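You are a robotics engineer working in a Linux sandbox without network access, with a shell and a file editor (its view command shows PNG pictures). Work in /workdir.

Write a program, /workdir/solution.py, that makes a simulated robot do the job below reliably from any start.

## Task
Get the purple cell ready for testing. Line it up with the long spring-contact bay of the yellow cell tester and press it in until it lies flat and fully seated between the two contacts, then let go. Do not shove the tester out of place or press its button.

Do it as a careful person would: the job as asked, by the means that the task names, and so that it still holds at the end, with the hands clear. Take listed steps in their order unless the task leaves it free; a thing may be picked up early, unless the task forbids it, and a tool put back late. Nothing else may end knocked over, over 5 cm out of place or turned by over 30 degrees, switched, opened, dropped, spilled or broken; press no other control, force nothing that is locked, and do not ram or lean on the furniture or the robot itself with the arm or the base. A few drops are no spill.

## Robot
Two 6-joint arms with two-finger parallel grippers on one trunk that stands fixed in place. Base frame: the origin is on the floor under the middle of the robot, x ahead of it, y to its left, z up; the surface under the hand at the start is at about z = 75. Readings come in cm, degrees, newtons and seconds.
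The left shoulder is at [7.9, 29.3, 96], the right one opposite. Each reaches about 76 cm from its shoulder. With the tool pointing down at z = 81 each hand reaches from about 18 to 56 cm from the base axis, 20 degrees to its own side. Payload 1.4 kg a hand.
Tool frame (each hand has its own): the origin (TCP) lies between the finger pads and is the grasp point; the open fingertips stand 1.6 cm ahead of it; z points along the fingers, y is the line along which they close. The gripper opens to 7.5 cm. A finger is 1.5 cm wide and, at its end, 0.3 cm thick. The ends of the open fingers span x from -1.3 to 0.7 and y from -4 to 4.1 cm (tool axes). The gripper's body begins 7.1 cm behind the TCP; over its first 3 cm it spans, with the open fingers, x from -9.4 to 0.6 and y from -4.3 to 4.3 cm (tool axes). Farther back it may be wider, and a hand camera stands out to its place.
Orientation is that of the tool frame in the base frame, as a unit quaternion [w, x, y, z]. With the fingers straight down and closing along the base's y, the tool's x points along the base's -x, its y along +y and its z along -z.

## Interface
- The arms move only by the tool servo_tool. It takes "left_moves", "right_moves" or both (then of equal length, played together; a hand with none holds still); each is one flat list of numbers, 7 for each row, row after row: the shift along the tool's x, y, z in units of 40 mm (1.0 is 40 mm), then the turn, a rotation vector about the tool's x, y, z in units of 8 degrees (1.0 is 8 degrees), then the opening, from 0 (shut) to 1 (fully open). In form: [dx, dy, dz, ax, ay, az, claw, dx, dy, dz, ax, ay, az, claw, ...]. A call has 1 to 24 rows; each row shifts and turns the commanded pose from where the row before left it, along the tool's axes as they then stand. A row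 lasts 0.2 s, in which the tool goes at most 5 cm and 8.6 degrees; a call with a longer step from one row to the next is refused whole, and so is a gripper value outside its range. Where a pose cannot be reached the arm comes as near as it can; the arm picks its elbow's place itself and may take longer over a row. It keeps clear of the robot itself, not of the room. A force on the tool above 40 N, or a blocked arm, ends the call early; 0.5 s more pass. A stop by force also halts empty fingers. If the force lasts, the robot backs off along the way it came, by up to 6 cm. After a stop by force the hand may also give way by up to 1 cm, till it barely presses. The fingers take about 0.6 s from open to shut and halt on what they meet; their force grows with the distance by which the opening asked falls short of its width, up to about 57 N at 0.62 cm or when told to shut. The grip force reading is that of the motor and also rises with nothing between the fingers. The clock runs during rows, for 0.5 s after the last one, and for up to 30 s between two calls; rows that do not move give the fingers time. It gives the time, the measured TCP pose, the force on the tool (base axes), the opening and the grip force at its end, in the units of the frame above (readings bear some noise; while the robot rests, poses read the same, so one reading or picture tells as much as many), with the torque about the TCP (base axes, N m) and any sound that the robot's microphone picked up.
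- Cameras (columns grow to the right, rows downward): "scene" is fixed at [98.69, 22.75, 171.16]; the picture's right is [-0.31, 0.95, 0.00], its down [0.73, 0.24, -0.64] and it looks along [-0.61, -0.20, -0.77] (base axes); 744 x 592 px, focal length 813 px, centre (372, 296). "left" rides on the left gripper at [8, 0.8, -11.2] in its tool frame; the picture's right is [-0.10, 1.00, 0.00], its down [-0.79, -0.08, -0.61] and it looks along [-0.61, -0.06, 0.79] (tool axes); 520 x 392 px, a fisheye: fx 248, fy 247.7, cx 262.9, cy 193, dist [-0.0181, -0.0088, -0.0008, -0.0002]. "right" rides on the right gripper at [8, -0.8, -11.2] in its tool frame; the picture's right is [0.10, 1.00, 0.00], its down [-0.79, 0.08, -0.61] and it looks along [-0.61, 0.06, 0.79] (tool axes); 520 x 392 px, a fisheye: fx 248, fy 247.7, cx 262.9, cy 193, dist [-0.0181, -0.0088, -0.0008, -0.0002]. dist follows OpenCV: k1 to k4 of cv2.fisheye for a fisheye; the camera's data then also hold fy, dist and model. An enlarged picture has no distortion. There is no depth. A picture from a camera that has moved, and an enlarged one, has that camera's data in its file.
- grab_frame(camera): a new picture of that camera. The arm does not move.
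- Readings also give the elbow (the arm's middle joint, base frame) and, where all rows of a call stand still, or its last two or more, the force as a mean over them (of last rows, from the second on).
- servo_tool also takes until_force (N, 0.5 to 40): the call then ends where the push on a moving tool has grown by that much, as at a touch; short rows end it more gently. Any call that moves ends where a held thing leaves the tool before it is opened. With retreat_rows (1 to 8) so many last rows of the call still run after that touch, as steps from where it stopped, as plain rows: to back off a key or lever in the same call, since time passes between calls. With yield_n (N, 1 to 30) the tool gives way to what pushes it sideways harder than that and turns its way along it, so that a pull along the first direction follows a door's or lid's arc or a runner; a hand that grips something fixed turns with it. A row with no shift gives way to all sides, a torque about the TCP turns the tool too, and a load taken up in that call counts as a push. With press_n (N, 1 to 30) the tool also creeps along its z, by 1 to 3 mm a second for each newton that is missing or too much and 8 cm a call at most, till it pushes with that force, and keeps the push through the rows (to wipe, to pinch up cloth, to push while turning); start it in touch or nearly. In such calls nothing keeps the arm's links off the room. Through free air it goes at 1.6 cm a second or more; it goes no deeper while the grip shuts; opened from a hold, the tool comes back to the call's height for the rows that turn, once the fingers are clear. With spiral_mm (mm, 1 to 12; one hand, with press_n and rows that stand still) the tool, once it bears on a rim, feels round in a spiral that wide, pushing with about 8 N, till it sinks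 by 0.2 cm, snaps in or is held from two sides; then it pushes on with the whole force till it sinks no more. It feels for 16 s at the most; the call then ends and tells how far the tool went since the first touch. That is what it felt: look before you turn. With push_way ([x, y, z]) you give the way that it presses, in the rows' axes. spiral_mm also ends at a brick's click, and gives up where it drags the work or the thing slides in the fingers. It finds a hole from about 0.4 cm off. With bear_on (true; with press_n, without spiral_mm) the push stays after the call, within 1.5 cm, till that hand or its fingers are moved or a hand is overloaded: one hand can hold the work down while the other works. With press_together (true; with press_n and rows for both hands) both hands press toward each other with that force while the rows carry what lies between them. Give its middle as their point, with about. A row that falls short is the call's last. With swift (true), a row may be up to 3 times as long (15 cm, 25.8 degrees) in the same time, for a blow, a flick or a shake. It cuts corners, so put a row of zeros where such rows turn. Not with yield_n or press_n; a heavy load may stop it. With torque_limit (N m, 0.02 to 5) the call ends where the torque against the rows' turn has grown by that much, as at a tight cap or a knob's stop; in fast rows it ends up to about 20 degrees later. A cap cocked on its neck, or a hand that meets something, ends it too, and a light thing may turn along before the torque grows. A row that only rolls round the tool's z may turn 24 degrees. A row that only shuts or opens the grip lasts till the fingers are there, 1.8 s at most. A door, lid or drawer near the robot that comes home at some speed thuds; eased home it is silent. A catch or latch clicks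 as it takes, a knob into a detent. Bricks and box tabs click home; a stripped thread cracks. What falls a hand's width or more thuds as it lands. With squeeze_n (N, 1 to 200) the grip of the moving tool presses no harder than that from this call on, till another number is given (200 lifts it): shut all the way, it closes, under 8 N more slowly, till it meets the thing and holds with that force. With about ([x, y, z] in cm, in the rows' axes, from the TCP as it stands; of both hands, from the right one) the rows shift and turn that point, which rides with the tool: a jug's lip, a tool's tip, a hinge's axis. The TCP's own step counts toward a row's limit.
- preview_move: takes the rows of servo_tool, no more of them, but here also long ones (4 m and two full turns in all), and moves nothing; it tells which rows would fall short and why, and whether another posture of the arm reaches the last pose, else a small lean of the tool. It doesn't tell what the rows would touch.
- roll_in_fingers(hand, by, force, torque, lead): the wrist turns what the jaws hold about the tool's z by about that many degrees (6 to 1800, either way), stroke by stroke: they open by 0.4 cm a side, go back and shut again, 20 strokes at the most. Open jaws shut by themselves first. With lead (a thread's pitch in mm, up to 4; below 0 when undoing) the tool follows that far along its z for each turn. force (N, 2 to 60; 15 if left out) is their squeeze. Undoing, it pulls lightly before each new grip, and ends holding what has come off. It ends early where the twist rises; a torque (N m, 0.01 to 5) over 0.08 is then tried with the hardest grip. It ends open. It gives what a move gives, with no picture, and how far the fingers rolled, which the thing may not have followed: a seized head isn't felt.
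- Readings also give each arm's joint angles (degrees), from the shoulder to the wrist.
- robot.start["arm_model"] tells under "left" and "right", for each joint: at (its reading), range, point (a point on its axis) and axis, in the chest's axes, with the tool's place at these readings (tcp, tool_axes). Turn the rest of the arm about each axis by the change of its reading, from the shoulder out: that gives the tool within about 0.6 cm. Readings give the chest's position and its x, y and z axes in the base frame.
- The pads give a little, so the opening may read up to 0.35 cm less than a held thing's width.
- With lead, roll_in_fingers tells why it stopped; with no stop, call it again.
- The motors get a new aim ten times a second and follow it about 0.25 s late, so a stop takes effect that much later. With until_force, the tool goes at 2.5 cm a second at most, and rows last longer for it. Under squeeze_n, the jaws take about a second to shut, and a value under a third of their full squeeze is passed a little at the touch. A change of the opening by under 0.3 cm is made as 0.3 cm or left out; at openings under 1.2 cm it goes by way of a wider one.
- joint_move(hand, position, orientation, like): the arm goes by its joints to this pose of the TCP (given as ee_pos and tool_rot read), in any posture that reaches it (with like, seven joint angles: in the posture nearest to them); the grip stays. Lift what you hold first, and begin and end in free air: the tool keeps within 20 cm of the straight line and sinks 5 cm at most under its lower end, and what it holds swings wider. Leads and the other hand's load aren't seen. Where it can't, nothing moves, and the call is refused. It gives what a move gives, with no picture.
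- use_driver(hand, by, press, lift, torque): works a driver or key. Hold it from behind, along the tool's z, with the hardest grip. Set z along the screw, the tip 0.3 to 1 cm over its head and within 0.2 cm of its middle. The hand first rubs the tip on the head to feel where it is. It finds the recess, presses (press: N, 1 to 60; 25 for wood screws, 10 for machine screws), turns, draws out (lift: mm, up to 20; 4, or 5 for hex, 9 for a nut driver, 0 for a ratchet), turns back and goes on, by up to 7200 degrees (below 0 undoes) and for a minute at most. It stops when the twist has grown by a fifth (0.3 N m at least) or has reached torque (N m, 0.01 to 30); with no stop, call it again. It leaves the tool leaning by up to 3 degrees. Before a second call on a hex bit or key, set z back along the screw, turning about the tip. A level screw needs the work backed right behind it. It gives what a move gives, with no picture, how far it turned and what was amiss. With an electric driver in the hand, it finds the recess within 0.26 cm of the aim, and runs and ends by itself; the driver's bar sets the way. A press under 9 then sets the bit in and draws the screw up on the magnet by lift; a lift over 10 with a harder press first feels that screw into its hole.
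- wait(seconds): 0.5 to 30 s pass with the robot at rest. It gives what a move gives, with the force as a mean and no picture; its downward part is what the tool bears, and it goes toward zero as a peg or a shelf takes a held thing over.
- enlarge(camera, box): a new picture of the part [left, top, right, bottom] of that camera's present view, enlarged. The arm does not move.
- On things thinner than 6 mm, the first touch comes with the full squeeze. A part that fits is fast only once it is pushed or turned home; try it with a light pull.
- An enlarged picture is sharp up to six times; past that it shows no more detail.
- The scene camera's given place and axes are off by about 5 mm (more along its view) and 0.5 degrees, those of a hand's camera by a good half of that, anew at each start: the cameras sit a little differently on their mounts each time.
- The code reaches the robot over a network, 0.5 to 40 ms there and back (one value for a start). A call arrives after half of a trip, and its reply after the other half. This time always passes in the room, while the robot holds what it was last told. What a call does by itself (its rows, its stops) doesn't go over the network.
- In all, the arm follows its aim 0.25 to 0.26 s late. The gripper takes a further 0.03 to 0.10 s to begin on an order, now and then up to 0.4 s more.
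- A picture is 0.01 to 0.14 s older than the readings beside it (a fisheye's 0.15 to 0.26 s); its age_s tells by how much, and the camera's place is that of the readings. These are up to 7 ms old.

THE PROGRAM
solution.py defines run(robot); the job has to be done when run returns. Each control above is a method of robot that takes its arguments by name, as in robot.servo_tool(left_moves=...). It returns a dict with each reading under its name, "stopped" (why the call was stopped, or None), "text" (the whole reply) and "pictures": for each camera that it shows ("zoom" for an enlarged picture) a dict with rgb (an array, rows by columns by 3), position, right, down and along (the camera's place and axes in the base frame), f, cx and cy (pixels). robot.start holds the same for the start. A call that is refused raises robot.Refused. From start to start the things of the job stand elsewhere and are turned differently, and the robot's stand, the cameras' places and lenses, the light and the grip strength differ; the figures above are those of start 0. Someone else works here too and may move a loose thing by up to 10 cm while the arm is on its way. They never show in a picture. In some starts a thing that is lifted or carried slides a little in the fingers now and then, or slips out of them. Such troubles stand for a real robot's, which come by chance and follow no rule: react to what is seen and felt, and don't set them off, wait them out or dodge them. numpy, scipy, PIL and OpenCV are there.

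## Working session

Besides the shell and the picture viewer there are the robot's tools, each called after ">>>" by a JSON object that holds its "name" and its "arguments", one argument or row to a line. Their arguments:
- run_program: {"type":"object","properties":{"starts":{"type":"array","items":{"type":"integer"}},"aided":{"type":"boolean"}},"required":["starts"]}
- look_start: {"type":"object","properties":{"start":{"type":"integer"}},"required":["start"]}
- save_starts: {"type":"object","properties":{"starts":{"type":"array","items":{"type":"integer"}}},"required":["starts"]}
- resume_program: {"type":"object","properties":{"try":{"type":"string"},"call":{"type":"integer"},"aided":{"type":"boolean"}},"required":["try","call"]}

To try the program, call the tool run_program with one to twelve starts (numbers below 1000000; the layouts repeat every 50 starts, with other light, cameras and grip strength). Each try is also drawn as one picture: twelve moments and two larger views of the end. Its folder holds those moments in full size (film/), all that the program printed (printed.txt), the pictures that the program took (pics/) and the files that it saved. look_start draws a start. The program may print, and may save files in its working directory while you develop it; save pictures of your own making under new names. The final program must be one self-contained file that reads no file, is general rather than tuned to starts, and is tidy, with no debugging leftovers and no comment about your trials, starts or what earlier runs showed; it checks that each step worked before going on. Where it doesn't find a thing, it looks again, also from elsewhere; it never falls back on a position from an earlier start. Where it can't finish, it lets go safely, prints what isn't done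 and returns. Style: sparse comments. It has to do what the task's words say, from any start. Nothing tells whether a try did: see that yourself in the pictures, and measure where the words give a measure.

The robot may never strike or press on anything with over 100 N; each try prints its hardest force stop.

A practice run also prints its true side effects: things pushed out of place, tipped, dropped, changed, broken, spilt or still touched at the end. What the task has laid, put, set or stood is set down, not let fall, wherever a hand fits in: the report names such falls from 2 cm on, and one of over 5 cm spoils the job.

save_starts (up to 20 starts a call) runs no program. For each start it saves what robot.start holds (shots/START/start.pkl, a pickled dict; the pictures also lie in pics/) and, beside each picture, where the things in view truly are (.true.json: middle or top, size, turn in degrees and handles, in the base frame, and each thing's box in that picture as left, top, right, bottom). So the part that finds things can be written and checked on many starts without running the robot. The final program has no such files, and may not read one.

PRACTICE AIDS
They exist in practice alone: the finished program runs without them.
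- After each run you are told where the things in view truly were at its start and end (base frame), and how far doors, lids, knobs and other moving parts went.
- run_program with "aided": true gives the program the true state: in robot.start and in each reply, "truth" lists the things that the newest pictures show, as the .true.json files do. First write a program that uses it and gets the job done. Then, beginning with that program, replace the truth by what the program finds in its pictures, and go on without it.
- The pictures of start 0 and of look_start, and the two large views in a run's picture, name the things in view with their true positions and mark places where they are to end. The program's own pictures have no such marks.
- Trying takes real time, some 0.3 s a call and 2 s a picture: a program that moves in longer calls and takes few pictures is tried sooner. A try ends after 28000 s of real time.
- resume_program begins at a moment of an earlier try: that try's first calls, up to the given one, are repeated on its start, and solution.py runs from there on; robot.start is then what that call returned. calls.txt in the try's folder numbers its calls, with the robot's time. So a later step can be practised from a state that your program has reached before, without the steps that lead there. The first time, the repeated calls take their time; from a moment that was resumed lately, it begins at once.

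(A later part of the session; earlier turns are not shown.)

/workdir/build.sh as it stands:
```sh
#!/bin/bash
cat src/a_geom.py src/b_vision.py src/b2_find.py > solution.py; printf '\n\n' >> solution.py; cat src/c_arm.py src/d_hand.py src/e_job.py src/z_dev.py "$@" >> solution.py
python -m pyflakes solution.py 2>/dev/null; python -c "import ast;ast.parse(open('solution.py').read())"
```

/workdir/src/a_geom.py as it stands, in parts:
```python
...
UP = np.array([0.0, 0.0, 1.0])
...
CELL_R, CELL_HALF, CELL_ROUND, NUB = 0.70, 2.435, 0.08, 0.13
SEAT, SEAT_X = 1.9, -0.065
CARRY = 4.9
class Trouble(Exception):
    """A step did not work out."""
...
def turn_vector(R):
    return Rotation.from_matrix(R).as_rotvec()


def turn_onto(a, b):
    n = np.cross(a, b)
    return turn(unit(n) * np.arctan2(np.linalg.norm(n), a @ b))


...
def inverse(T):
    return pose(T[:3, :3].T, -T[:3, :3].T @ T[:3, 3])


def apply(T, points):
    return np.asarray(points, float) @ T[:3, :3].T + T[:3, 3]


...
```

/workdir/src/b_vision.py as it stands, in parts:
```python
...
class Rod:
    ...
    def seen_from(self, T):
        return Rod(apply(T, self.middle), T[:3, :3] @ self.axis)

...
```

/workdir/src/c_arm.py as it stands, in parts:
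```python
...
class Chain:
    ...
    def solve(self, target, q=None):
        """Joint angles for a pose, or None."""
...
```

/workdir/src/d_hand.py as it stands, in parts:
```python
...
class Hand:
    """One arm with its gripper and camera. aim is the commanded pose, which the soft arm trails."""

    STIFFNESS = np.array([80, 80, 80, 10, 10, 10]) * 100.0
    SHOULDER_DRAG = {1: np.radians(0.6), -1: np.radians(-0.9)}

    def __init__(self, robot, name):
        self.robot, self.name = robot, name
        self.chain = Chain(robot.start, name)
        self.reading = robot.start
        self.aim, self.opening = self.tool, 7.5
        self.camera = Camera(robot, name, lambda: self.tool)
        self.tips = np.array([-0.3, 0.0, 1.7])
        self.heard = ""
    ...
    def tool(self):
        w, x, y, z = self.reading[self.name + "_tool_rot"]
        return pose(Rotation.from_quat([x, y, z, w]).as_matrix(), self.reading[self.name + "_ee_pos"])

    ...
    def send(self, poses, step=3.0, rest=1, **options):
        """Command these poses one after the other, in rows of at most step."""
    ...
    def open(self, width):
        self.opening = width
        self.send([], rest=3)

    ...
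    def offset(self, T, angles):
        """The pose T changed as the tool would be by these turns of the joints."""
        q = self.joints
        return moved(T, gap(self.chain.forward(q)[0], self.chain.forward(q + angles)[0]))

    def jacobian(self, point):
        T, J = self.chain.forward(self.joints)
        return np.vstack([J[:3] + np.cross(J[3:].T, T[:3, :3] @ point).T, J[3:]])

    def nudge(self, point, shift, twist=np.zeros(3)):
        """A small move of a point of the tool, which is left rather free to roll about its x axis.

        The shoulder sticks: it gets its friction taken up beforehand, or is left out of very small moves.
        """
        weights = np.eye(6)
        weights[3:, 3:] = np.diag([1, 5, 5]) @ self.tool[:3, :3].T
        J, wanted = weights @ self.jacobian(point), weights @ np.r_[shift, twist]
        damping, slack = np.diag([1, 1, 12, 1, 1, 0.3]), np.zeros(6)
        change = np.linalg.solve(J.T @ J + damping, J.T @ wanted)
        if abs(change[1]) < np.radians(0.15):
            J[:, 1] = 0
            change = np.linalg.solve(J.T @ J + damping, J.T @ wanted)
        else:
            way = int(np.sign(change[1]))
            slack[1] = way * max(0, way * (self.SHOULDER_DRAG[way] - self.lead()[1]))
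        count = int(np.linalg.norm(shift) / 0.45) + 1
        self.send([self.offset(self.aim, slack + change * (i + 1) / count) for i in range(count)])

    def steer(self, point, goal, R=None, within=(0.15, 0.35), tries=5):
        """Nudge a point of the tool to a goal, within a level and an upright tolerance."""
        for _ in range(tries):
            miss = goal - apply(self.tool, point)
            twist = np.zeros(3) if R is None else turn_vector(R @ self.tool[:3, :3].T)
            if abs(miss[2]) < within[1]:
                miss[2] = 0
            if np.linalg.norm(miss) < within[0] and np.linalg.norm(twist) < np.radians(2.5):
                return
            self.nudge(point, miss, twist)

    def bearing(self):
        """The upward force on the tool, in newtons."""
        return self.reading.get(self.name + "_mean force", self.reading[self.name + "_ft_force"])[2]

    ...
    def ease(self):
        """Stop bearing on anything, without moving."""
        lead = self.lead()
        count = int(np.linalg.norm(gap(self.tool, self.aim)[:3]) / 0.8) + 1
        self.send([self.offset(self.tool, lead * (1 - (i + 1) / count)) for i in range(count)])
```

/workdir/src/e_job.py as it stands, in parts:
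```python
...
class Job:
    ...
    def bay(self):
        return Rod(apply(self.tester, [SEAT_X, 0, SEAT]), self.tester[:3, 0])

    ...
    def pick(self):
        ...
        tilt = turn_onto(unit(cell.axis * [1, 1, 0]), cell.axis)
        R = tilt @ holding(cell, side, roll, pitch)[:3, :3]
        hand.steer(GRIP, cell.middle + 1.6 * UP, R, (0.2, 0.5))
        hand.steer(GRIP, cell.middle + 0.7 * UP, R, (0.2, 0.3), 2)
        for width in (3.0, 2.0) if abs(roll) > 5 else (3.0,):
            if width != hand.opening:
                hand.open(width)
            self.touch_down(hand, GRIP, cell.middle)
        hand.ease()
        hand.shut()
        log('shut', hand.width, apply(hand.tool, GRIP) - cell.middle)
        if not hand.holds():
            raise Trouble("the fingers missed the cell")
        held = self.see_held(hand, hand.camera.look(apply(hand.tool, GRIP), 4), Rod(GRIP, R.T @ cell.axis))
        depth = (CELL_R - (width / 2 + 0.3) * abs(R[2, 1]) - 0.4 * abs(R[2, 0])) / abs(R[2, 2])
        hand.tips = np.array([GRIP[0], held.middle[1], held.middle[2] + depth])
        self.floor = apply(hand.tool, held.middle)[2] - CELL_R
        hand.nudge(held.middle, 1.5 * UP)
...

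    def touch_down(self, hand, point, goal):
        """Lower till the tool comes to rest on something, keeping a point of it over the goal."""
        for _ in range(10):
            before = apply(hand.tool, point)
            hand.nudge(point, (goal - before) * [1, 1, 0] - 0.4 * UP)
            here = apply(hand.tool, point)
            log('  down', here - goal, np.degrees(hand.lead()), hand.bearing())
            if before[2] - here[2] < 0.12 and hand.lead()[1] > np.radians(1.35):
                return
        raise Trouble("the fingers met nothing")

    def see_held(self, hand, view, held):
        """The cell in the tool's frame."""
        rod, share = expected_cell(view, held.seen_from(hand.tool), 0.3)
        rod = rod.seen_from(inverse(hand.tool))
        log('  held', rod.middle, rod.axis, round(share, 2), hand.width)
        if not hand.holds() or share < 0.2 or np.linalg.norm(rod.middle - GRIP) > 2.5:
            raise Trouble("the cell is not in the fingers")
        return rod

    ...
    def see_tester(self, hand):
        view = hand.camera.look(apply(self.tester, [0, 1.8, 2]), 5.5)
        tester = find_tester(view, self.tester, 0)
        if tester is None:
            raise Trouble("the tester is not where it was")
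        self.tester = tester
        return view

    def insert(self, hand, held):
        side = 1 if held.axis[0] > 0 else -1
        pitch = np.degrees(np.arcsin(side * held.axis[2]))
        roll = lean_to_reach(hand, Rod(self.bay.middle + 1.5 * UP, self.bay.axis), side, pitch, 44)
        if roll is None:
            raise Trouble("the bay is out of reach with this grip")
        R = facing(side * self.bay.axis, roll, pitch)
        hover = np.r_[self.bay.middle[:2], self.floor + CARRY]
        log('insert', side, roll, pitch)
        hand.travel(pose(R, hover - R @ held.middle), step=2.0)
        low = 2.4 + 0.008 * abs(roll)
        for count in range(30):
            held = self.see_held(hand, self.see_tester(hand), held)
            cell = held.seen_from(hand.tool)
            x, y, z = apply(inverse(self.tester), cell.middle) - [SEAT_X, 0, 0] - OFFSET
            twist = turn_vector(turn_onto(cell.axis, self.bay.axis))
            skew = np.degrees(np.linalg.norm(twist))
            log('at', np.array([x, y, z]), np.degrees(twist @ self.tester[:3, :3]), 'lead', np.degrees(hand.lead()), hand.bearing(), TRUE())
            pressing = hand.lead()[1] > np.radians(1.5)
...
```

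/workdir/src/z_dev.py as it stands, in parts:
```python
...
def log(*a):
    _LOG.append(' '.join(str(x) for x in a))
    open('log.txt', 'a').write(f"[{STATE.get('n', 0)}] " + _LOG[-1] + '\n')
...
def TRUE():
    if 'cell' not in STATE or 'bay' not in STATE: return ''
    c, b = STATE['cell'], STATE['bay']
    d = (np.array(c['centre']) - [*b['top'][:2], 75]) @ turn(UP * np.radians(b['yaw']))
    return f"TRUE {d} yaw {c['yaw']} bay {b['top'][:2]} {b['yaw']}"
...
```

```bash
cd /workdir && python - <<'EOF'
s=open('src/d_hand.py').read()
a=s.index("    def nudge("); b=s.index("    def steer(")
s=s[:a]+'''    def nudge(self, point, shift, twist=np.zeros(3), fine=False):
        """A small move of a point of the tool, which is left rather free to roll about its x axis.

        The big joints move by jerks: the shoulder is left out of very small moves, the base out of fine ones.
        """
        weights = np.eye(6)
        weights[3:, 3:] = np.diag([1, 5, 5]) @ self.tool[:3, :3].T
        J, wanted, lead = weights @ self.jacobian(point), weights @ np.r_[shift, twist], self.lead()
        damping = np.diag([1e9 if fine else 1, 1, 12, 1, 1, 0.3])
        change = np.linalg.solve(J.T @ J + damping, J.T @ wanted)
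        if abs(change[1]) < np.radians(0.15):
            damping[1, 1] = 1e9
            change = np.linalg.solve(J.T @ J + damping, J.T @ wanted)
        slack = np.zeros(6)
        slack[0] = -lead[0] * fine
        for joint, (back, forth) in self.DRAG.items():
            if change[joint] > np.radians(0.08):
                slack[joint] = max(0, np.radians(forth) - lead[joint])
            elif change[joint] < -np.radians(0.08):
                slack[joint] = min(0, np.radians(back) - lead[joint])
        count = int(np.linalg.norm(shift) / 0.45) + 1
        self.send([self.offset(self.aim, slack + change * (i + 1) / count) for i in range(count)])

'''+s[b:]
s=s.replace("    SHOULDER_DRAG = {1: np.radians(0.6), -1: np.radians(-0.9)}\n","    DRAG = {1: (-0.9, 0.6), 4: (-0.2, 0.2)}\n")
open('src/d_hand.py','w').write(s)

s=open('src/e_job.py').read()
a=s.index("    def touch_down("); b=s.index("    def see_held(")
s=s[:a]+'''    def touch_down(self, hand, point, goal):
        """Lower till the tool comes to rest on something, keeping a point of it over the goal."""
        stalls = 0
        for _ in range(10):
            before = apply(hand.tool, point)
            hand.nudge(point, (goal - before) * [1, 1, 0] - 0.4 * UP)
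            here = apply(hand.tool, point)
            log('  down', here - goal, np.degrees(hand.lead()), hand.bearing())
            stalls = stalls + 1 if before[2] - here[2] < 0.1 else 0
            if stalls > 1 and hand.bearing() > 2.8 or stalls > 2:
                return
        raise Trouble("the fingers met nothing")

'''+s[b:]
a=s.index("        low = 2.4 + 0.008"); b=s.index("        hand.ease()\n        hand.open(2.1)")
s=s[:a]+'''        low, bias, stalls, last = 2.4 + 0.008 * abs(roll), 0.0, 0, None
        for _ in range(45):
            held = self.see_held(hand, self.see_tester(hand), held)
            cell, axes = held.seen_from(hand.tool), self.tester[:3, :3]
            x, y, z = apply(inverse(self.tester), cell.middle) - [SEAT_X + bias, 0, 0]
            twist = turn_vector(turn_onto(cell.axis, self.bay.axis))
            skew = np.degrees(np.linalg.norm(twist))
            log('at', np.array([x + bias, y, z]), np.degrees(twist @ axes), 'lead', np.degrees(hand.lead()), hand.bearing(), TRUE())
            stalls = stalls + 1 if last is not None and last - z < 0.1 else 0
            last = None
            if z < low + 0.1 or stalls > 1 and z < ENTERED:
                break
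            if z < ENTERED:
                last = z
                hand.nudge(held.middle, axes @ [-x, -y, -np.clip(z - low, 0.2, 0.35)], fine=True)
            elif z < 3.3 and (stalls > 1 or stalls and abs(x) > 0.1):
                log('blocked', x + bias, z)
                if abs(x) < 0.08:
                    bias = np.clip(bias - 0.05 * np.sign(x + bias), -0.1, 0.1)
                hand.ease()
                hand.nudge(held.middle, axes @ [0, 0, 3.5 - z])
            elif z > 3.85 or abs(x) > 0.25 or abs(y) > 0.4 or skew > 2:
                height = max(3.6, z - 0.7) if np.hypot(x, y) < 0.6 else max(z, 3.9)
                hand.nudge(held.middle, axes @ [-x, -y, height - z], twist)
            elif z > 3.15 and (abs(x) > 0.055 or abs(y) > 0.2):
                self.line_up(hand, held.middle, cell.middle - axes @ [x, y, 0])
            else:
                last = z
                hand.nudge(held.middle, axes @ [-x, -y, -np.clip(z - 2.75, 0.35, 0.6)], fine=True)
        else:
            raise Trouble("the cell would not line up with the bay")
'''+s[b:]
s=s.replace('''    def insert(self''','''    def line_up(self, hand, point, goal):
        axes = self.tester[:3, :3]
        for _ in range(6):
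            x, y, _ = (goal - apply(hand.tool, point)) @ axes
            log('   line', np.array([-x, -y]))
            if abs(x) < 0.03 and abs(y) < 0.12:
                return
            hand.nudge(point, axes @ [x, y if abs(y) > 0.05 else 0, 0], fine=True)

    def insert(self''')
open('src/e_job.py','w').write(s)
s=open('src/a_geom.py').read()
s=s.replace("SEAT, SEAT_X = 1.9, -0.065","SEAT, SEAT_X, ENTERED = 1.9, -0.065, 2.82")
open('src/a_geom.py','w').write(s)
EOF
./build.sh
```

```text
(no output)
```

>>> {"name": "run_program", "arguments": {
  "starts": [3,8,23,10,27,4],
  "aided": true
}}

```text
start 3: the program ran to its end; ended at 25 s after 22 calls; force stops 0; side effects: cell purple is still touched; picture: runs/014_start3/film.png
truly, at the start (base frame, cm): lithium cell middle [34.0, -10.4, 75.7], turned -132.0 degrees; tester bay top [48.9, 0.6, 76.2], turned 45.0 degrees; left pad reverse key middle [42.6, -24.1, 77.5], slid to -0.0 (shut 0.0, open 0.2); left pad inner key middle [42.7, -26.0, 77.5], slid to -0.0 (shut 0.0, open 0.2); right pad reverse key middle [38.4, -29.2, 77.5], slid to -0.0 (shut 0.0, open 0.2); remote control lid middle [41.0, -26.9, 77.0], turned to -0.0 degrees (shut 0.0, open 125.0); left pad outer key middle [44.6, -23.9, 77.5], slid to -0.0 (shut 0.0, open 0.2); lithium cell middle [39.4, -25.7, 75.9], turned -129.0 degrees; right pad inner key middle [40.2, -29.2, 77.5], slid to -0.0 (shut 0.0, open 0.2); left pad forward key middle [44.6, -25.8, 77.5], slid to -0.0 (shut 0.0, open 0.2); right pad outer key middle [38.6, -31.1, 77.5], slid to -0.0 (shut 0.0, open 0.2); remote control middle [41.1, -27.1, 76.0], turned -129.0 degrees; right pad forward key middle [40.5, -31.0, 77.5], slid to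 -0.0 (shut 0.0, open 0.2); near small motor middle [39.9, -35.2, 75.8], turned 53.0 degrees; test button middle [48.5, 3.8, 76.5], slid to -0.0 (shut 0.0, open 0.2); cell tester middle [47.0, 2.5, 76.2], turned 45.0 degrees
truly, at the end (base frame, cm): lithium cell middle [39.7, -0.1, 79.2], turned 98.0 degrees; tester bay top [48.9, 0.6, 76.2], turned 45.0 degrees; cell tester middle [47.0, 2.5, 76.2], turned 45.0 degrees; test button middle [48.5, 3.8, 76.5], slid to -0.0 (shut 0.0, open 0.2); craft stick middle [58.3, -11.0, 75.1], turned -132.0 degrees; craft stick offcut middle [62.0, 1.9, 75.1], turned -35.0 degrees; craft stick middle [60.7, -9.5, 75.1], turned -125.0 degrees; right pad outer key middle [38.6, -31.1, 77.5], slid to -0.0 (shut 0.0, open 0.2); left pad reverse key middle [42.6, -24.1, 77.5], slid to -0.0 (shut 0.0, open 0.2); lithium cell middle [22.0, -45.3, 76.1], turned -134.0 degrees; left pad outer key middle [44.6, -23.9, 77.5], slid to -0.0 (shut 0.0, open 0.2); right pad reverse key middle [38.4, -29.2, 77.5], slid to -0.0 (shut 0.0, open 0.2); craft stick middle [63.1, -8.1, 75.1], turned -132.0 degrees; craft stick middle [64.1, -5.2, 75.1], turned -127.0 degrees; right pad forward key middle [40.5, -31.0, 77.5], slid to -0.0 (shut 0.0, open 0.2); right pad inner key middle [40.2, -29.2, 77.5], slid to -0.0 (shut 0.0, open 0.2)
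truly, parts that move: left pad reverse key slides from 0 (shut) to 2 (open) mm: -0 at the start, -0 to -0 on the way, -0 at the end; left pad inner key slides from 0 (shut) to 2 (open) mm: -0 at the start, -0 to -0 on the way, -0 at the end; right pad reverse key slides from 0 (shut) to 2 (open) mm: -0 at the start, -0 to -0 on the way, -0 at the end; remote control lid turns from 0 (shut) to 125 (open) degrees: -0 at the start, -0 to -0 on the way, -0 at the end; left pad outer key slides from 0 (shut) to 2 (open) mm: -0 at the start, -0 to -0 on the way, -0 at the end; right pad inner key slides from 0 (shut) to 2 (open) mm: -0 at the start, -0 to -0 on the way, -0 at the end; left pad forward key slides from 0 (shut) to 2 (open) mm: -0 at the start, -0 to -0 on the way, -0 at the end; right pad outer key slides from 0 (shut) to 2 (open) mm: -0 at the start, -0 to -0 on the way, -0 at the end
Traceback (most recent call last):
  File "solution.py", line 972, in run
    _run(Spy(robot))
    ~~~~^^^^^^^^^^^^
  File "solution.py", line 925, in run
    Job(robot).run()
    ~~~~~~~~~~~~~~^^
  File "solution.py", line 917, in run
    self.insert(hand, held)
    ~~~~~~~~~~~^^^^^^^^^^^^
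  File "solution.py", line 843, in insert
    held = self.see_held(hand, self.see_tester(hand), held)
  File "solution.py", line 809, in see_held
    raise Trouble("the cell is not in the fingers")
<run_path>.Trouble: the cell is not in the fingers

TRUE [-7.    6.01  4.2 ] yaw 98.0 bay [48.9, 0.6] 45.0

start 8: the program ran to its end; ended at 71 s after 74 calls; force stops 0; side effects: none; picture: runs/014_start8/film.png
truly, at the start (base frame, cm): lithium cell middle [41.7, -9.3, 75.7], turned 62.0 degrees; tester bay top [55.9, 0.6, 76.2], turned 45.0 degrees; right pad reverse key middle [45.5, -29.2, 77.5], slid to -0.0 (shut 0.0, open 0.2); lithium cell middle [46.5, -25.7, 75.9], turned -129.0 degrees; left pad reverse key middle [49.7, -24.1, 77.5], slid to -0.0 (shut 0.0, open 0.2); remote control lid middle [48.1, -26.9, 77.0], turned to -0.0 degrees (shut 0.0, open 125.0); right pad inner key middle [47.3, -29.2, 77.5], slid to -0.0 (shut 0.0, open 0.2); left pad inner key middle [49.7, -26.0, 77.5], slid to -0.0 (shut 0.0, open 0.2); right pad outer key middle [45.7, -31.1, 77.5], slid to -0.0 (shut 0.0, open 0.2); left pad outer key middle [51.6, -23.9, 77.5], slid to -0.0 (shut 0.0, open 0.2); remote control middle [48.2, -27.1, 76.0], turned -129.0 degrees; right pad forward key middle [47.6, -31.0, 77.5], slid to -0.0 (shut 0.0, open 0.2); left pad forward key middle [51.7, -25.8, 77.5], slid to -0.0 (shut 0.0, open 0.2); near small motor middle [47.0, -35.2, 75.8], turned 53.0 degrees; near gear motor middle [46.0, -37.0, 75.5], turned 71.0 degrees; far small motor flag middle [54.1, -33.5, 75.8], turned to 0.0 degrees (shut 0.0, open 360.0)
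truly, at the end (base frame, cm): lithium cell middle [55.9, 0.6, 76.9], turned 43.0 degrees; tester bay top [55.9, 0.6, 76.2], turned 44.0 degrees; test button middle [55.6, 3.7, 76.5], slid to -0.0 (shut 0.0, open 0.2); cell tester middle [54.1, 2.4, 76.2], turned 44.0 degrees; craft stick middle [65.4, -11.0, 75.1], turned -132.0 degrees; lithium cell middle [29.0, -45.3, 76.1], turned -134.0 degrees; craft stick middle [67.8, -9.5, 75.1], turned -125.0 degrees; craft stick middle [71.1, -5.2, 75.1], turned -127.0 degrees; craft stick middle [70.2, -8.1, 75.1], turned -132.0 degrees; cell tray middle [30.8, -47.0, 75.7], turned -135.0 degrees; spare motor middle [19.4, -49.2, 75.8], turned -75.0 degrees; right pad outer key middle [45.7, -31.1, 77.5], slid to -0.0 (shut 0.0, open 0.2); right pad reverse key middle [45.5, -29.2, 77.5], slid to -0.0 (shut 0.0, open 0.2); left pad outer key middle [51.6, -23.9, 77.5], slid to -0.0 (shut 0.0, open 0.2); left pad reverse key middle [49.7, -24.1, 77.5], slid to -0.0 (shut 0.0, open 0.2); near gear motor middle [46.0, -37.0, 75.5], turned 71.0 degrees
truly, parts that move: right pad reverse key slides from 0 (shut) to 2 (open) mm: -0 at the start, -0 to -0 on the way, -0 at the end; left pad reverse key slides from 0 (shut) to 2 (open) mm: -0 at the start, -0 to -0 on the way, -0 at the end; remote control lid turns from 0 (shut) to 125 (open) degrees: -0 at the start, -0 to -0 on the way, -0 at the end; right pad inner key slides from 0 (shut) to 2 (open) mm: -0 at the start, -0 to -0 on the way, -0 at the end; left pad inner key slides from 0 (shut) to 2 (open) mm: -0 at the start, -0 to -0 on the way, -0 at the end; right pad outer key slides from 0 (shut) to 2 (open) mm: -0 at the start, -0 to -0 on the way, -0 at the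 end; left pad outer key slides from 0 (shut) to 2 (open) mm: -0 at the start, -0 to -0 on the way, -0 at the end; right pad forward key slides from 0 (shut) to 2 (open) mm: -0 at the start, -0 to -0 on the way, -0 at the end
TRUE [0.  0.  1.9] yaw 43.0 bay [55.9, 0.6] 44.0

start 23: the program ran to its end; ended at 28 s after 25 calls; force stops 0; side effects: cell purple is still touched; picture: runs/014_start23/film.png
truly, at the start (base frame, cm): lithium cell middle [43.8, -13.6, 75.7], turned -124.0 degrees; tester bay top [59.5, 4.2, 76.2], turned 45.0 degrees; right pad reverse key middle [49.0, -25.7, 77.5], slid to -0.0 (shut 0.0, open 0.2); lithium cell middle [50.0, -22.1, 75.9], turned -129.0 degrees; right pad outer key middle [49.2, -27.5, 77.5], slid to -0.0 (shut 0.0, open 0.2); remote control lid middle [51.6, -23.4, 77.0], turned to -0.0 degrees (shut 0.0, open 125.0); left pad reverse key middle [53.2, -20.6, 77.5], slid to -0.0 (shut 0.0, open 0.2); left pad inner key middle [53.3, -22.4, 77.5], slid to -0.0 (shut 0.0, open 0.2); right pad forward key middle [51.1, -27.5, 77.5], slid to -0.0 (shut 0.0, open 0.2); remote control middle [51.7, -23.5, 76.0], turned -129.0 degrees; left pad outer key middle [55.2, -20.4, 77.5], slid to -0.0 (shut 0.0, open 0.2); left pad forward key middle [55.2, -22.3, 77.5], slid to -0.0 (shut 0.0, open 0.2); near small motor middle [50.5, -31.7, 75.8], turned 53.0 degrees; near gear motor middle [49.6, -33.5, 75.5], turned 71.0 degrees; lithium cell middle [32.6, -41.8, 76.1], turned -134.0 degrees; far small motor middle [58.1, -30.3, 75.8], turned 49.0 degrees
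truly, at the end (base frame, cm): lithium cell middle [42.8, -2.8, 77.2], turned 124.0 degrees; tester bay top [59.5, 4.2, 76.2], turned 45.0 degrees; cell tester middle [57.6, 6.0, 76.2], turned 45.0 degrees; test button middle [59.1, 7.4, 76.5], slid to -0.0 (shut 0.0, open 0.2); lithium cell middle [50.0, -22.1, 75.9], turned -129.0 degrees; left pad inner key middle [53.3, -22.4, 77.5], slid to -0.0 (shut 0.0, open 0.2); remote control lid middle [51.6, -23.4, 77.0], turned to -0.0 degrees (shut 0.0, open 125.0); remote control middle [51.7, -23.5, 76.0], turned -129.0 degrees; left pad forward key middle [55.2, -22.3, 77.5], slid to -0.0 (shut 0.0, open 0.2); lithium cell middle [32.6, -41.8, 76.1], turned -134.0 degrees; right pad reverse key middle [49.0, -25.7, 77.5], slid to -0.0 (shut 0.0, open 0.2); spare motor middle [22.9, -45.6, 75.8], turned -75.0 degrees; cell tray middle [34.3, -43.5, 75.7], turned -135.0 degrees; right pad outer key middle [49.2, -27.5, 77.5], slid to -0.0 (shut 0.0, open 0.2); right pad forward key middle [51.1, -27.5, 77.5], slid to -0.0 (shut 0.0, open 0.2); craft stick middle [68.9, -7.4, 75.1], turned -132.0 degrees
truly, parts that move: right pad reverse key slides from 0 (shut) to 2 (open) mm: -0 at the start, -0 to -0 on the way, -0 at the end; right pad outer key slides from 0 (shut) to 2 (open) mm: -0 at the start, -0 to -0 on the way, -0 at the end; remote control lid turns from 0 (shut) to 125 (open) degrees: -0 at the start, -0 to -0 on the way, -0 at the end; left pad reverse key slides from 0 (shut) to 2 (open) mm: -0 at the start, -0 to -0 on the way, -0 at the end; left pad inner key slides from 0 (shut) to 2 (open) mm: -0 at the start, -0 to -0 on the way, -0 at the end; right pad forward key slides from 0 (shut) to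 2 (open) mm: -0 at the start, -0 to -0 on the way, -0 at the end; left pad outer key slides from 0 (shut) to 2 (open) mm: -0 at the start, -0 to -0 on the way, -0 at the end; left pad forward key slides from 0 (shut) to 2 (open) mm: -0 at the start, -0 to -0 on the way, -0 at the end
Traceback (most recent call last):
  File "solution.py", line 972, in run
    _run(Spy(robot))
    ~~~~^^^^^^^^^^^^
  File "solution.py", line 925, in run
    Job(robot).run()
    ~~~~~~~~~~~~~~^^
  File "solution.py", line 917, in run
    self.insert(hand, held)
    ~~~~~~~~~~~^^^^^^^^^^^^
  File "solution.py", line 843, in insert
    held = self.see_held(hand, self.see_tester(hand), held)
  File "solution.py", line 809, in see_held
    raise Trouble("the cell is not in the fingers")
<run_path>.Trouble: the cell is not in the fingers

TRUE [-16.76   6.86   2.2 ] yaw 124.0 bay [59.5, 4.2] 45.0

start 10: the program ran to its end; ended at 61 s after 59 calls; force stops 0; side effects: none; picture: runs/014_start10/film.png
truly, at the start (base frame, cm): lithium cell middle [36.5, -2.7, 75.7], turned -56.0 degrees; tester bay top [45.3, 4.2, 76.2], turned 45.0 degrees; test button middle [45.0, 7.4, 76.5], slid to -0.0 (shut 0.0, open 0.2); cell tester middle [43.5, 6.0, 76.2], turned 45.0 degrees; left pad reverse key middle [39.1, -20.5, 77.5], slid to -0.0 (shut 0.0, open 0.2); lithium cell middle [35.9, -22.1, 75.9], turned -129.0 degrees; left pad inner key middle [39.1, -22.4, 77.5], slid to -0.0 (shut 0.0, open 0.2); left pad outer key middle [41.0, -20.4, 77.5], slid to -0.0 (shut 0.0, open 0.2); right pad reverse key middle [34.9, -25.7, 77.5], slid to -0.0 (shut 0.0, open 0.2); remote control lid middle [37.5, -23.4, 77.0], turned to -0.0 degrees (shut 0.0, open 125.0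); right pad inner key middle [36.7, -25.7, 77.5], slid to -0.0 (shut 0.0, open 0.2); left pad forward key middle [41.1, -22.3, 77.5], slid to -0.0 (shut 0.0, open 0.2); remote control middle [37.6, -23.5, 76.0], turned -129.0 degrees; right pad outer key middle [35.1, -27.5, 77.5], slid to -0.0 (shut 0.0, open 0.2); right pad forward key middle [36.9, -27.5, 77.5], slid to -0.0 (shut 0.0, open 0.2); near small motor flag middle [36.0, -31.3, 75.8], turned to -0.0 degrees (shut 0.0, open 360.0)
truly, at the end (base frame, cm): lithium cell middle [45.3, 4.1, 76.9], turned 45.0 degrees; tester bay top [45.3, 4.1, 76.2], turned 45.0 degrees; test button middle [44.9, 7.3, 76.5], slid to -0.0 (shut 0.0, open 0.2); cell tester middle [43.5, 6.0, 76.2], turned 45.0 degrees; craft stick offcut middle [58.5, 5.5, 75.1], turned -35.0 degrees; craft stick middle [54.8, -7.4, 75.1], turned -132.0 degrees; right pad outer key middle [35.1, -27.5, 77.5], slid to -0.0 (shut 0.0, open 0.2); near gear motor flag middle [33.3, -32.7, 75.5], turned to 0.0 degrees (shut 0.0, open 360.0); lithium cell middle [18.4, -41.8, 76.1], turned -134.0 degrees; right pad reverse key middle [34.9, -25.7, 77.5], slid to -0.0 (shut 0.0, open 0.2); near gear motor middle [35.4, -33.5, 75.5], turned 71.0 degrees; right pad forward key middle [36.9, -27.5, 77.5], slid to -0.0 (shut 0.0, open 0.2); cell tray middle [20.2, -43.5, 75.7], turned -135.0 degrees; craft stick middle [60.5, -1.7, 75.1], turned -127.0 degrees; near small motor flag middle [36.0, -31.3, 75.8], turned to -0.0 degrees (shut 0.0, open 360.0); near small motor middle [36.4, -31.6, 75.8], turned 53.0 degrees
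truly, parts that move: test button slides from 0 (shut) to 2 (open) mm: -0 at the start, -0 to -0 on the way, -0 at the end; left pad reverse key slides from 0 (shut) to 2 (open) mm: -0 at the start, -0 to -0 on the way, -0 at the end; left pad inner key slides from 0 (shut) to 2 (open) mm: -0 at the start, -0 to -0 on the way, -0 at the end; left pad outer key slides from 0 (shut) to 2 (open) mm: -0 at the start, -0 to -0 on the way, -0 at the end; right pad reverse key slides from 0 (shut) to 2 (open) mm: -0 at the start, -0 to -0 on the way, -0 at the end; remote control lid turns from 0 (shut) to 125 (open) degrees: -0 at the start, -0 to -0 on the way, -0 at the end; right pad inner key slides from 0 (shut) to 2 (open) mm: -0 at the start, -0 to -0 on the way, -0 at the end; left pad forward key slides from 0 (shut) to 2 (open) mm: -0 at the start, -0 to -0 on the way, -0 at the end
TRUE [0.  0.  1.9] yaw 45.0 bay [45.3, 4.1] 45.0

start 27: the program ran to its end; ended at 6 s after 6 calls; force stops 0; side effects: none; picture: runs/014_start27/film.png
truly, at the start (base frame, cm): lithium cell middle [41.6, -14.8, 75.7], turned 146.0 degrees; tester bay top [55.9, 0.6, 76.2], turned 45.0 degrees; right pad reverse key middle [45.5, -29.2, 77.5], slid to -0.0 (shut 0.0, open 0.2); right pad outer key middle [45.7, -31.1, 77.5], slid to -0.0 (shut 0.0, open 0.2); right pad inner key middle [47.3, -29.2, 77.5], slid to -0.0 (shut 0.0, open 0.2); right pad forward key middle [47.6, -31.0, 77.5], slid to -0.0 (shut 0.0, open 0.2); remote control lid middle [48.1, -26.9, 77.0], turned to -0.0 degrees (shut 0.0, open 125.0); lithium cell middle [46.5, -25.7, 75.9], turned -129.0 degrees; left pad reverse key middle [49.7, -24.1, 77.5], slid to -0.0 (shut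 0.0, open 0.2); left pad inner key middle [49.7, -26.0, 77.5], slid to -0.0 (shut 0.0, open 0.2); remote control middle [48.2, -27.1, 76.0], turned -129.0 degrees; left pad forward key middle [51.7, -25.8, 77.5], slid to -0.0 (shut 0.0, open 0.2); left pad outer key middle [51.6, -23.9, 77.5], slid to -0.0 (shut 0.0, open 0.2); near small motor flag middle [46.6, -34.9, 75.8], turned to -0.0 degrees (shut 0.0, open 360.0); near small motor middle [47.0, -35.2, 75.8], turned 53.0 degrees; near gear motor middle [46.0, -37.0, 75.5], turned 71.0 degrees
truly, at the end (base frame, cm): lithium cell middle [41.6, -14.8, 75.7], turned 146.0 degrees; tester bay top [55.9, 0.6, 76.2], turned 45.0 degrees; left pad reverse key middle [49.7, -24.1, 77.5], slid to -0.0 (shut 0.0, open 0.2); lithium cell middle [46.5, -25.7, 75.9], turned -129.0 degrees; left pad outer key middle [51.6, -23.9, 77.5], slid to -0.0 (shut 0.0, open 0.2); left pad inner key middle [49.7, -26.0, 77.5], slid to -0.0 (shut 0.0, open 0.2); remote control lid middle [48.1, -26.9, 77.0], turned to -0.0 degrees (shut 0.0, open 125.0); remote control middle [48.2, -27.1, 76.0], turned -129.0 degrees; cell tester middle [54.1, 2.5, 76.2], turned 45.0 degrees; left pad forward key middle [51.7, -25.8, 77.5], slid to -0.0 (shut 0.0, open 0.2); right pad reverse key middle [45.5, -29.2, 77.5], slid to -0.0 (shut 0.0, open 0.2); right pad inner key middle [47.3, -29.2, 77.5], slid to -0.0 (shut 0.0, open 0.2); test button middle [55.6, 3.8, 76.5], slid to -0.0 (shut 0.0, open 0.2); right pad outer key middle [45.7, -31.1, 77.5], slid to -0.0 (shut 0.0, open 0.2); right pad forward key middle [47.6, -31.0, 77.5], slid to -0.0 (shut 0.0, open 0.2); lithium cell middle [29.0, -45.3, 76.1], turned -134.0 degrees
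truly, parts that move: right pad reverse key slides from 0 (shut) to 2 (open) mm: -0 at the start, -0 to -0 on the way, -0 at the end; right pad outer key slides from 0 (shut) to 2 (open) mm: -0 at the start, -0 to -0 on the way, -0 at the end; right pad inner key slides from 0 (shut) to 2 (open) mm: -0 at the start, -0 to -0 on the way, -0 at the end; right pad forward key slides from 0 (shut) to 2 (open) mm: -0 at the start, -0 to -0 on the way, -0 at the end; remote control lid turns from 0 (shut) to 125 (open) degrees: -0 at the start, -0 to -0 on the way, -0 at the end; left pad reverse key slides from 0 (shut) to 2 (open) mm: -0 at the start, -0 to -0 on the way, -0 at the end; left pad inner key slides from 0 (shut) to 2 (open) mm: -0 at the start, -0 to -0 on the way, -0 at the end; left pad forward key slides from 0 (shut) to 2 (open) mm: -0 at the start, -0 to -0 on the way, -0 at the end
Traceback (most recent call last):
  File "solution.py", line 972, in run
    _run(Spy(robot))
    ~~~~^^^^^^^^^^^^
  File "solution.py", line 925, in run
    Job(robot).run()
    ~~~~~~~~~~~~~~^^
  File "solution.py", line 916, in run
    hand, held = self.pick()
                 ~~~~~~~~~^^
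  File "solution.py", line 752, in pick
    raise Trouble("no grip")
<run_path>.Trouble: no grip

TRUE [-21.    -0.78   0.7 ] yaw 146.0 bay [55.9, 0.6] 45.0

start 4: the program ran to its end; ended at 64 s after 61 calls; force stops 0; side effects: none; picture: runs/014_start4/film.png
truly, at the start (base frame, cm): lithium cell middle [40.8, -5.6, 75.7], turned -57.0 degrees; tester bay top [52.4, 4.2, 76.2], turned 45.0 degrees; cell tester middle [50.6, 6.0, 76.2], turned 45.0 degrees; right pad reverse key middle [41.9, -25.7, 77.5], slid to -0.0 (shut 0.0, open 0.2); test button middle [52.0, 7.4, 76.5], slid to -0.0 (shut 0.0, open 0.2); left pad reverse key middle [46.1, -20.5, 77.5], slid to -0.0 (shut 0.0, open 0.2); lithium cell middle [43.0, -22.1, 75.9], turned -129.0 degrees; remote control lid middle [44.6, -23.4, 77.0], turned to -0.0 degrees (shut 0.0, open 125.0); left pad inner key middle [46.2, -22.4, 77.5], slid to -0.0 (shut 0.0, open 0.2); right pad inner key middle [43.8, -25.7, 77.5], slid to -0.0 (shut 0.0, open 0.2); right pad outer key middle [42.1, -27.5, 77.5], slid to -0.0 (shut 0.0, open 0.2); left pad outer key middle [48.1, -20.4, 77.5], slid to -0.0 (shut 0.0, open 0.2); right pad forward key middle [44.0, -27.5, 77.5], slid to -0.0 (shut 0.0, open 0.2); left pad forward key middle [48.2, -22.3, 77.5], slid to -0.0 (shut 0.0, open 0.2); remote control middle [44.6, -23.5, 76.0], turned -129.0 degrees; near small motor flag middle [43.0, -31.3, 75.8], turned to -0.0 degrees (shut 0.0, open 360.0)
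truly, at the end (base frame, cm): lithium cell middle [52.4, 4.2, 76.9], turned 45.0 degrees; tester bay top [52.4, 4.2, 76.2], turned 45.0 degrees; test button middle [52.0, 7.4, 76.5], slid to -0.0 (shut 0.0, open 0.2); cell tester middle [50.6, 6.0, 76.2], turned 45.0 degrees; craft stick offcut middle [65.5, 5.5, 75.1], turned -35.0 degrees; lithium cell middle [25.5, -41.8, 76.1], turned -134.0 degrees; craft stick middle [61.9, -7.4, 75.1], turned -132.0 degrees; cell tray middle [27.2, -43.5, 75.7], turned -135.0 degrees; craft stick middle [67.6, -1.7, 75.1], turned -127.0 degrees; craft stick middle [66.7, -4.6, 75.1], turned -132.0 degrees; spare motor middle [15.9, -45.6, 75.8], turned -75.0 degrees; near gear motor flag middle [40.4, -32.7, 75.5], turned to 0.0 degrees (shut 0.0, open 360.0); right pad outer key middle [42.1, -27.5, 77.5], slid to -0.0 (shut 0.0, open 0.2); right pad reverse key middle [41.9, -25.7, 77.5], slid to -0.0 (shut 0.0, open 0.2); near gear motor middle [42.5, -33.5, 75.5], turned 71.0 degrees; near small motor flag middle [43.0, -31.3, 75.8], turned to -0.0 degrees (shut 0.0, open 360.0)
truly, parts that move: right pad reverse key slides from 0 (shut) to 2 (open) mm: -0 at the start, -0 to -0 on the way, -0 at the end; test button slides from 0 (shut) to 2 (open) mm: -0 at the start, -0 to -0 on the way, -0 at the end; left pad reverse key slides from 0 (shut) to 2 (open) mm: -0 at the start, -0 to -0 on the way, -0 at the end; remote control lid turns from 0 (shut) to 125 (open) degrees: -0 at the start, -0 to -0 on the way, -0 at the end; left pad inner key slides from 0 (shut) to 2 (open) mm: -0 at the start, -0 to -0 on the way, -0 at the end; right pad inner key slides from 0 (shut) to 2 (open) mm: -0 at the start, -0 to -0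 on the way, -0 at the end; right pad outer key slides from 0 (shut) to 2 (open) mm: -0 at the start, -0 to -0 on the way, -0 at the end; left pad outer key slides from 0 (shut) to 2 (open) mm: -0 at the start, -0 to -0 on the way, -0 at the end
TRUE [0.  0.  1.9] yaw 45.0 bay [52.4, 4.2] 45.0
```

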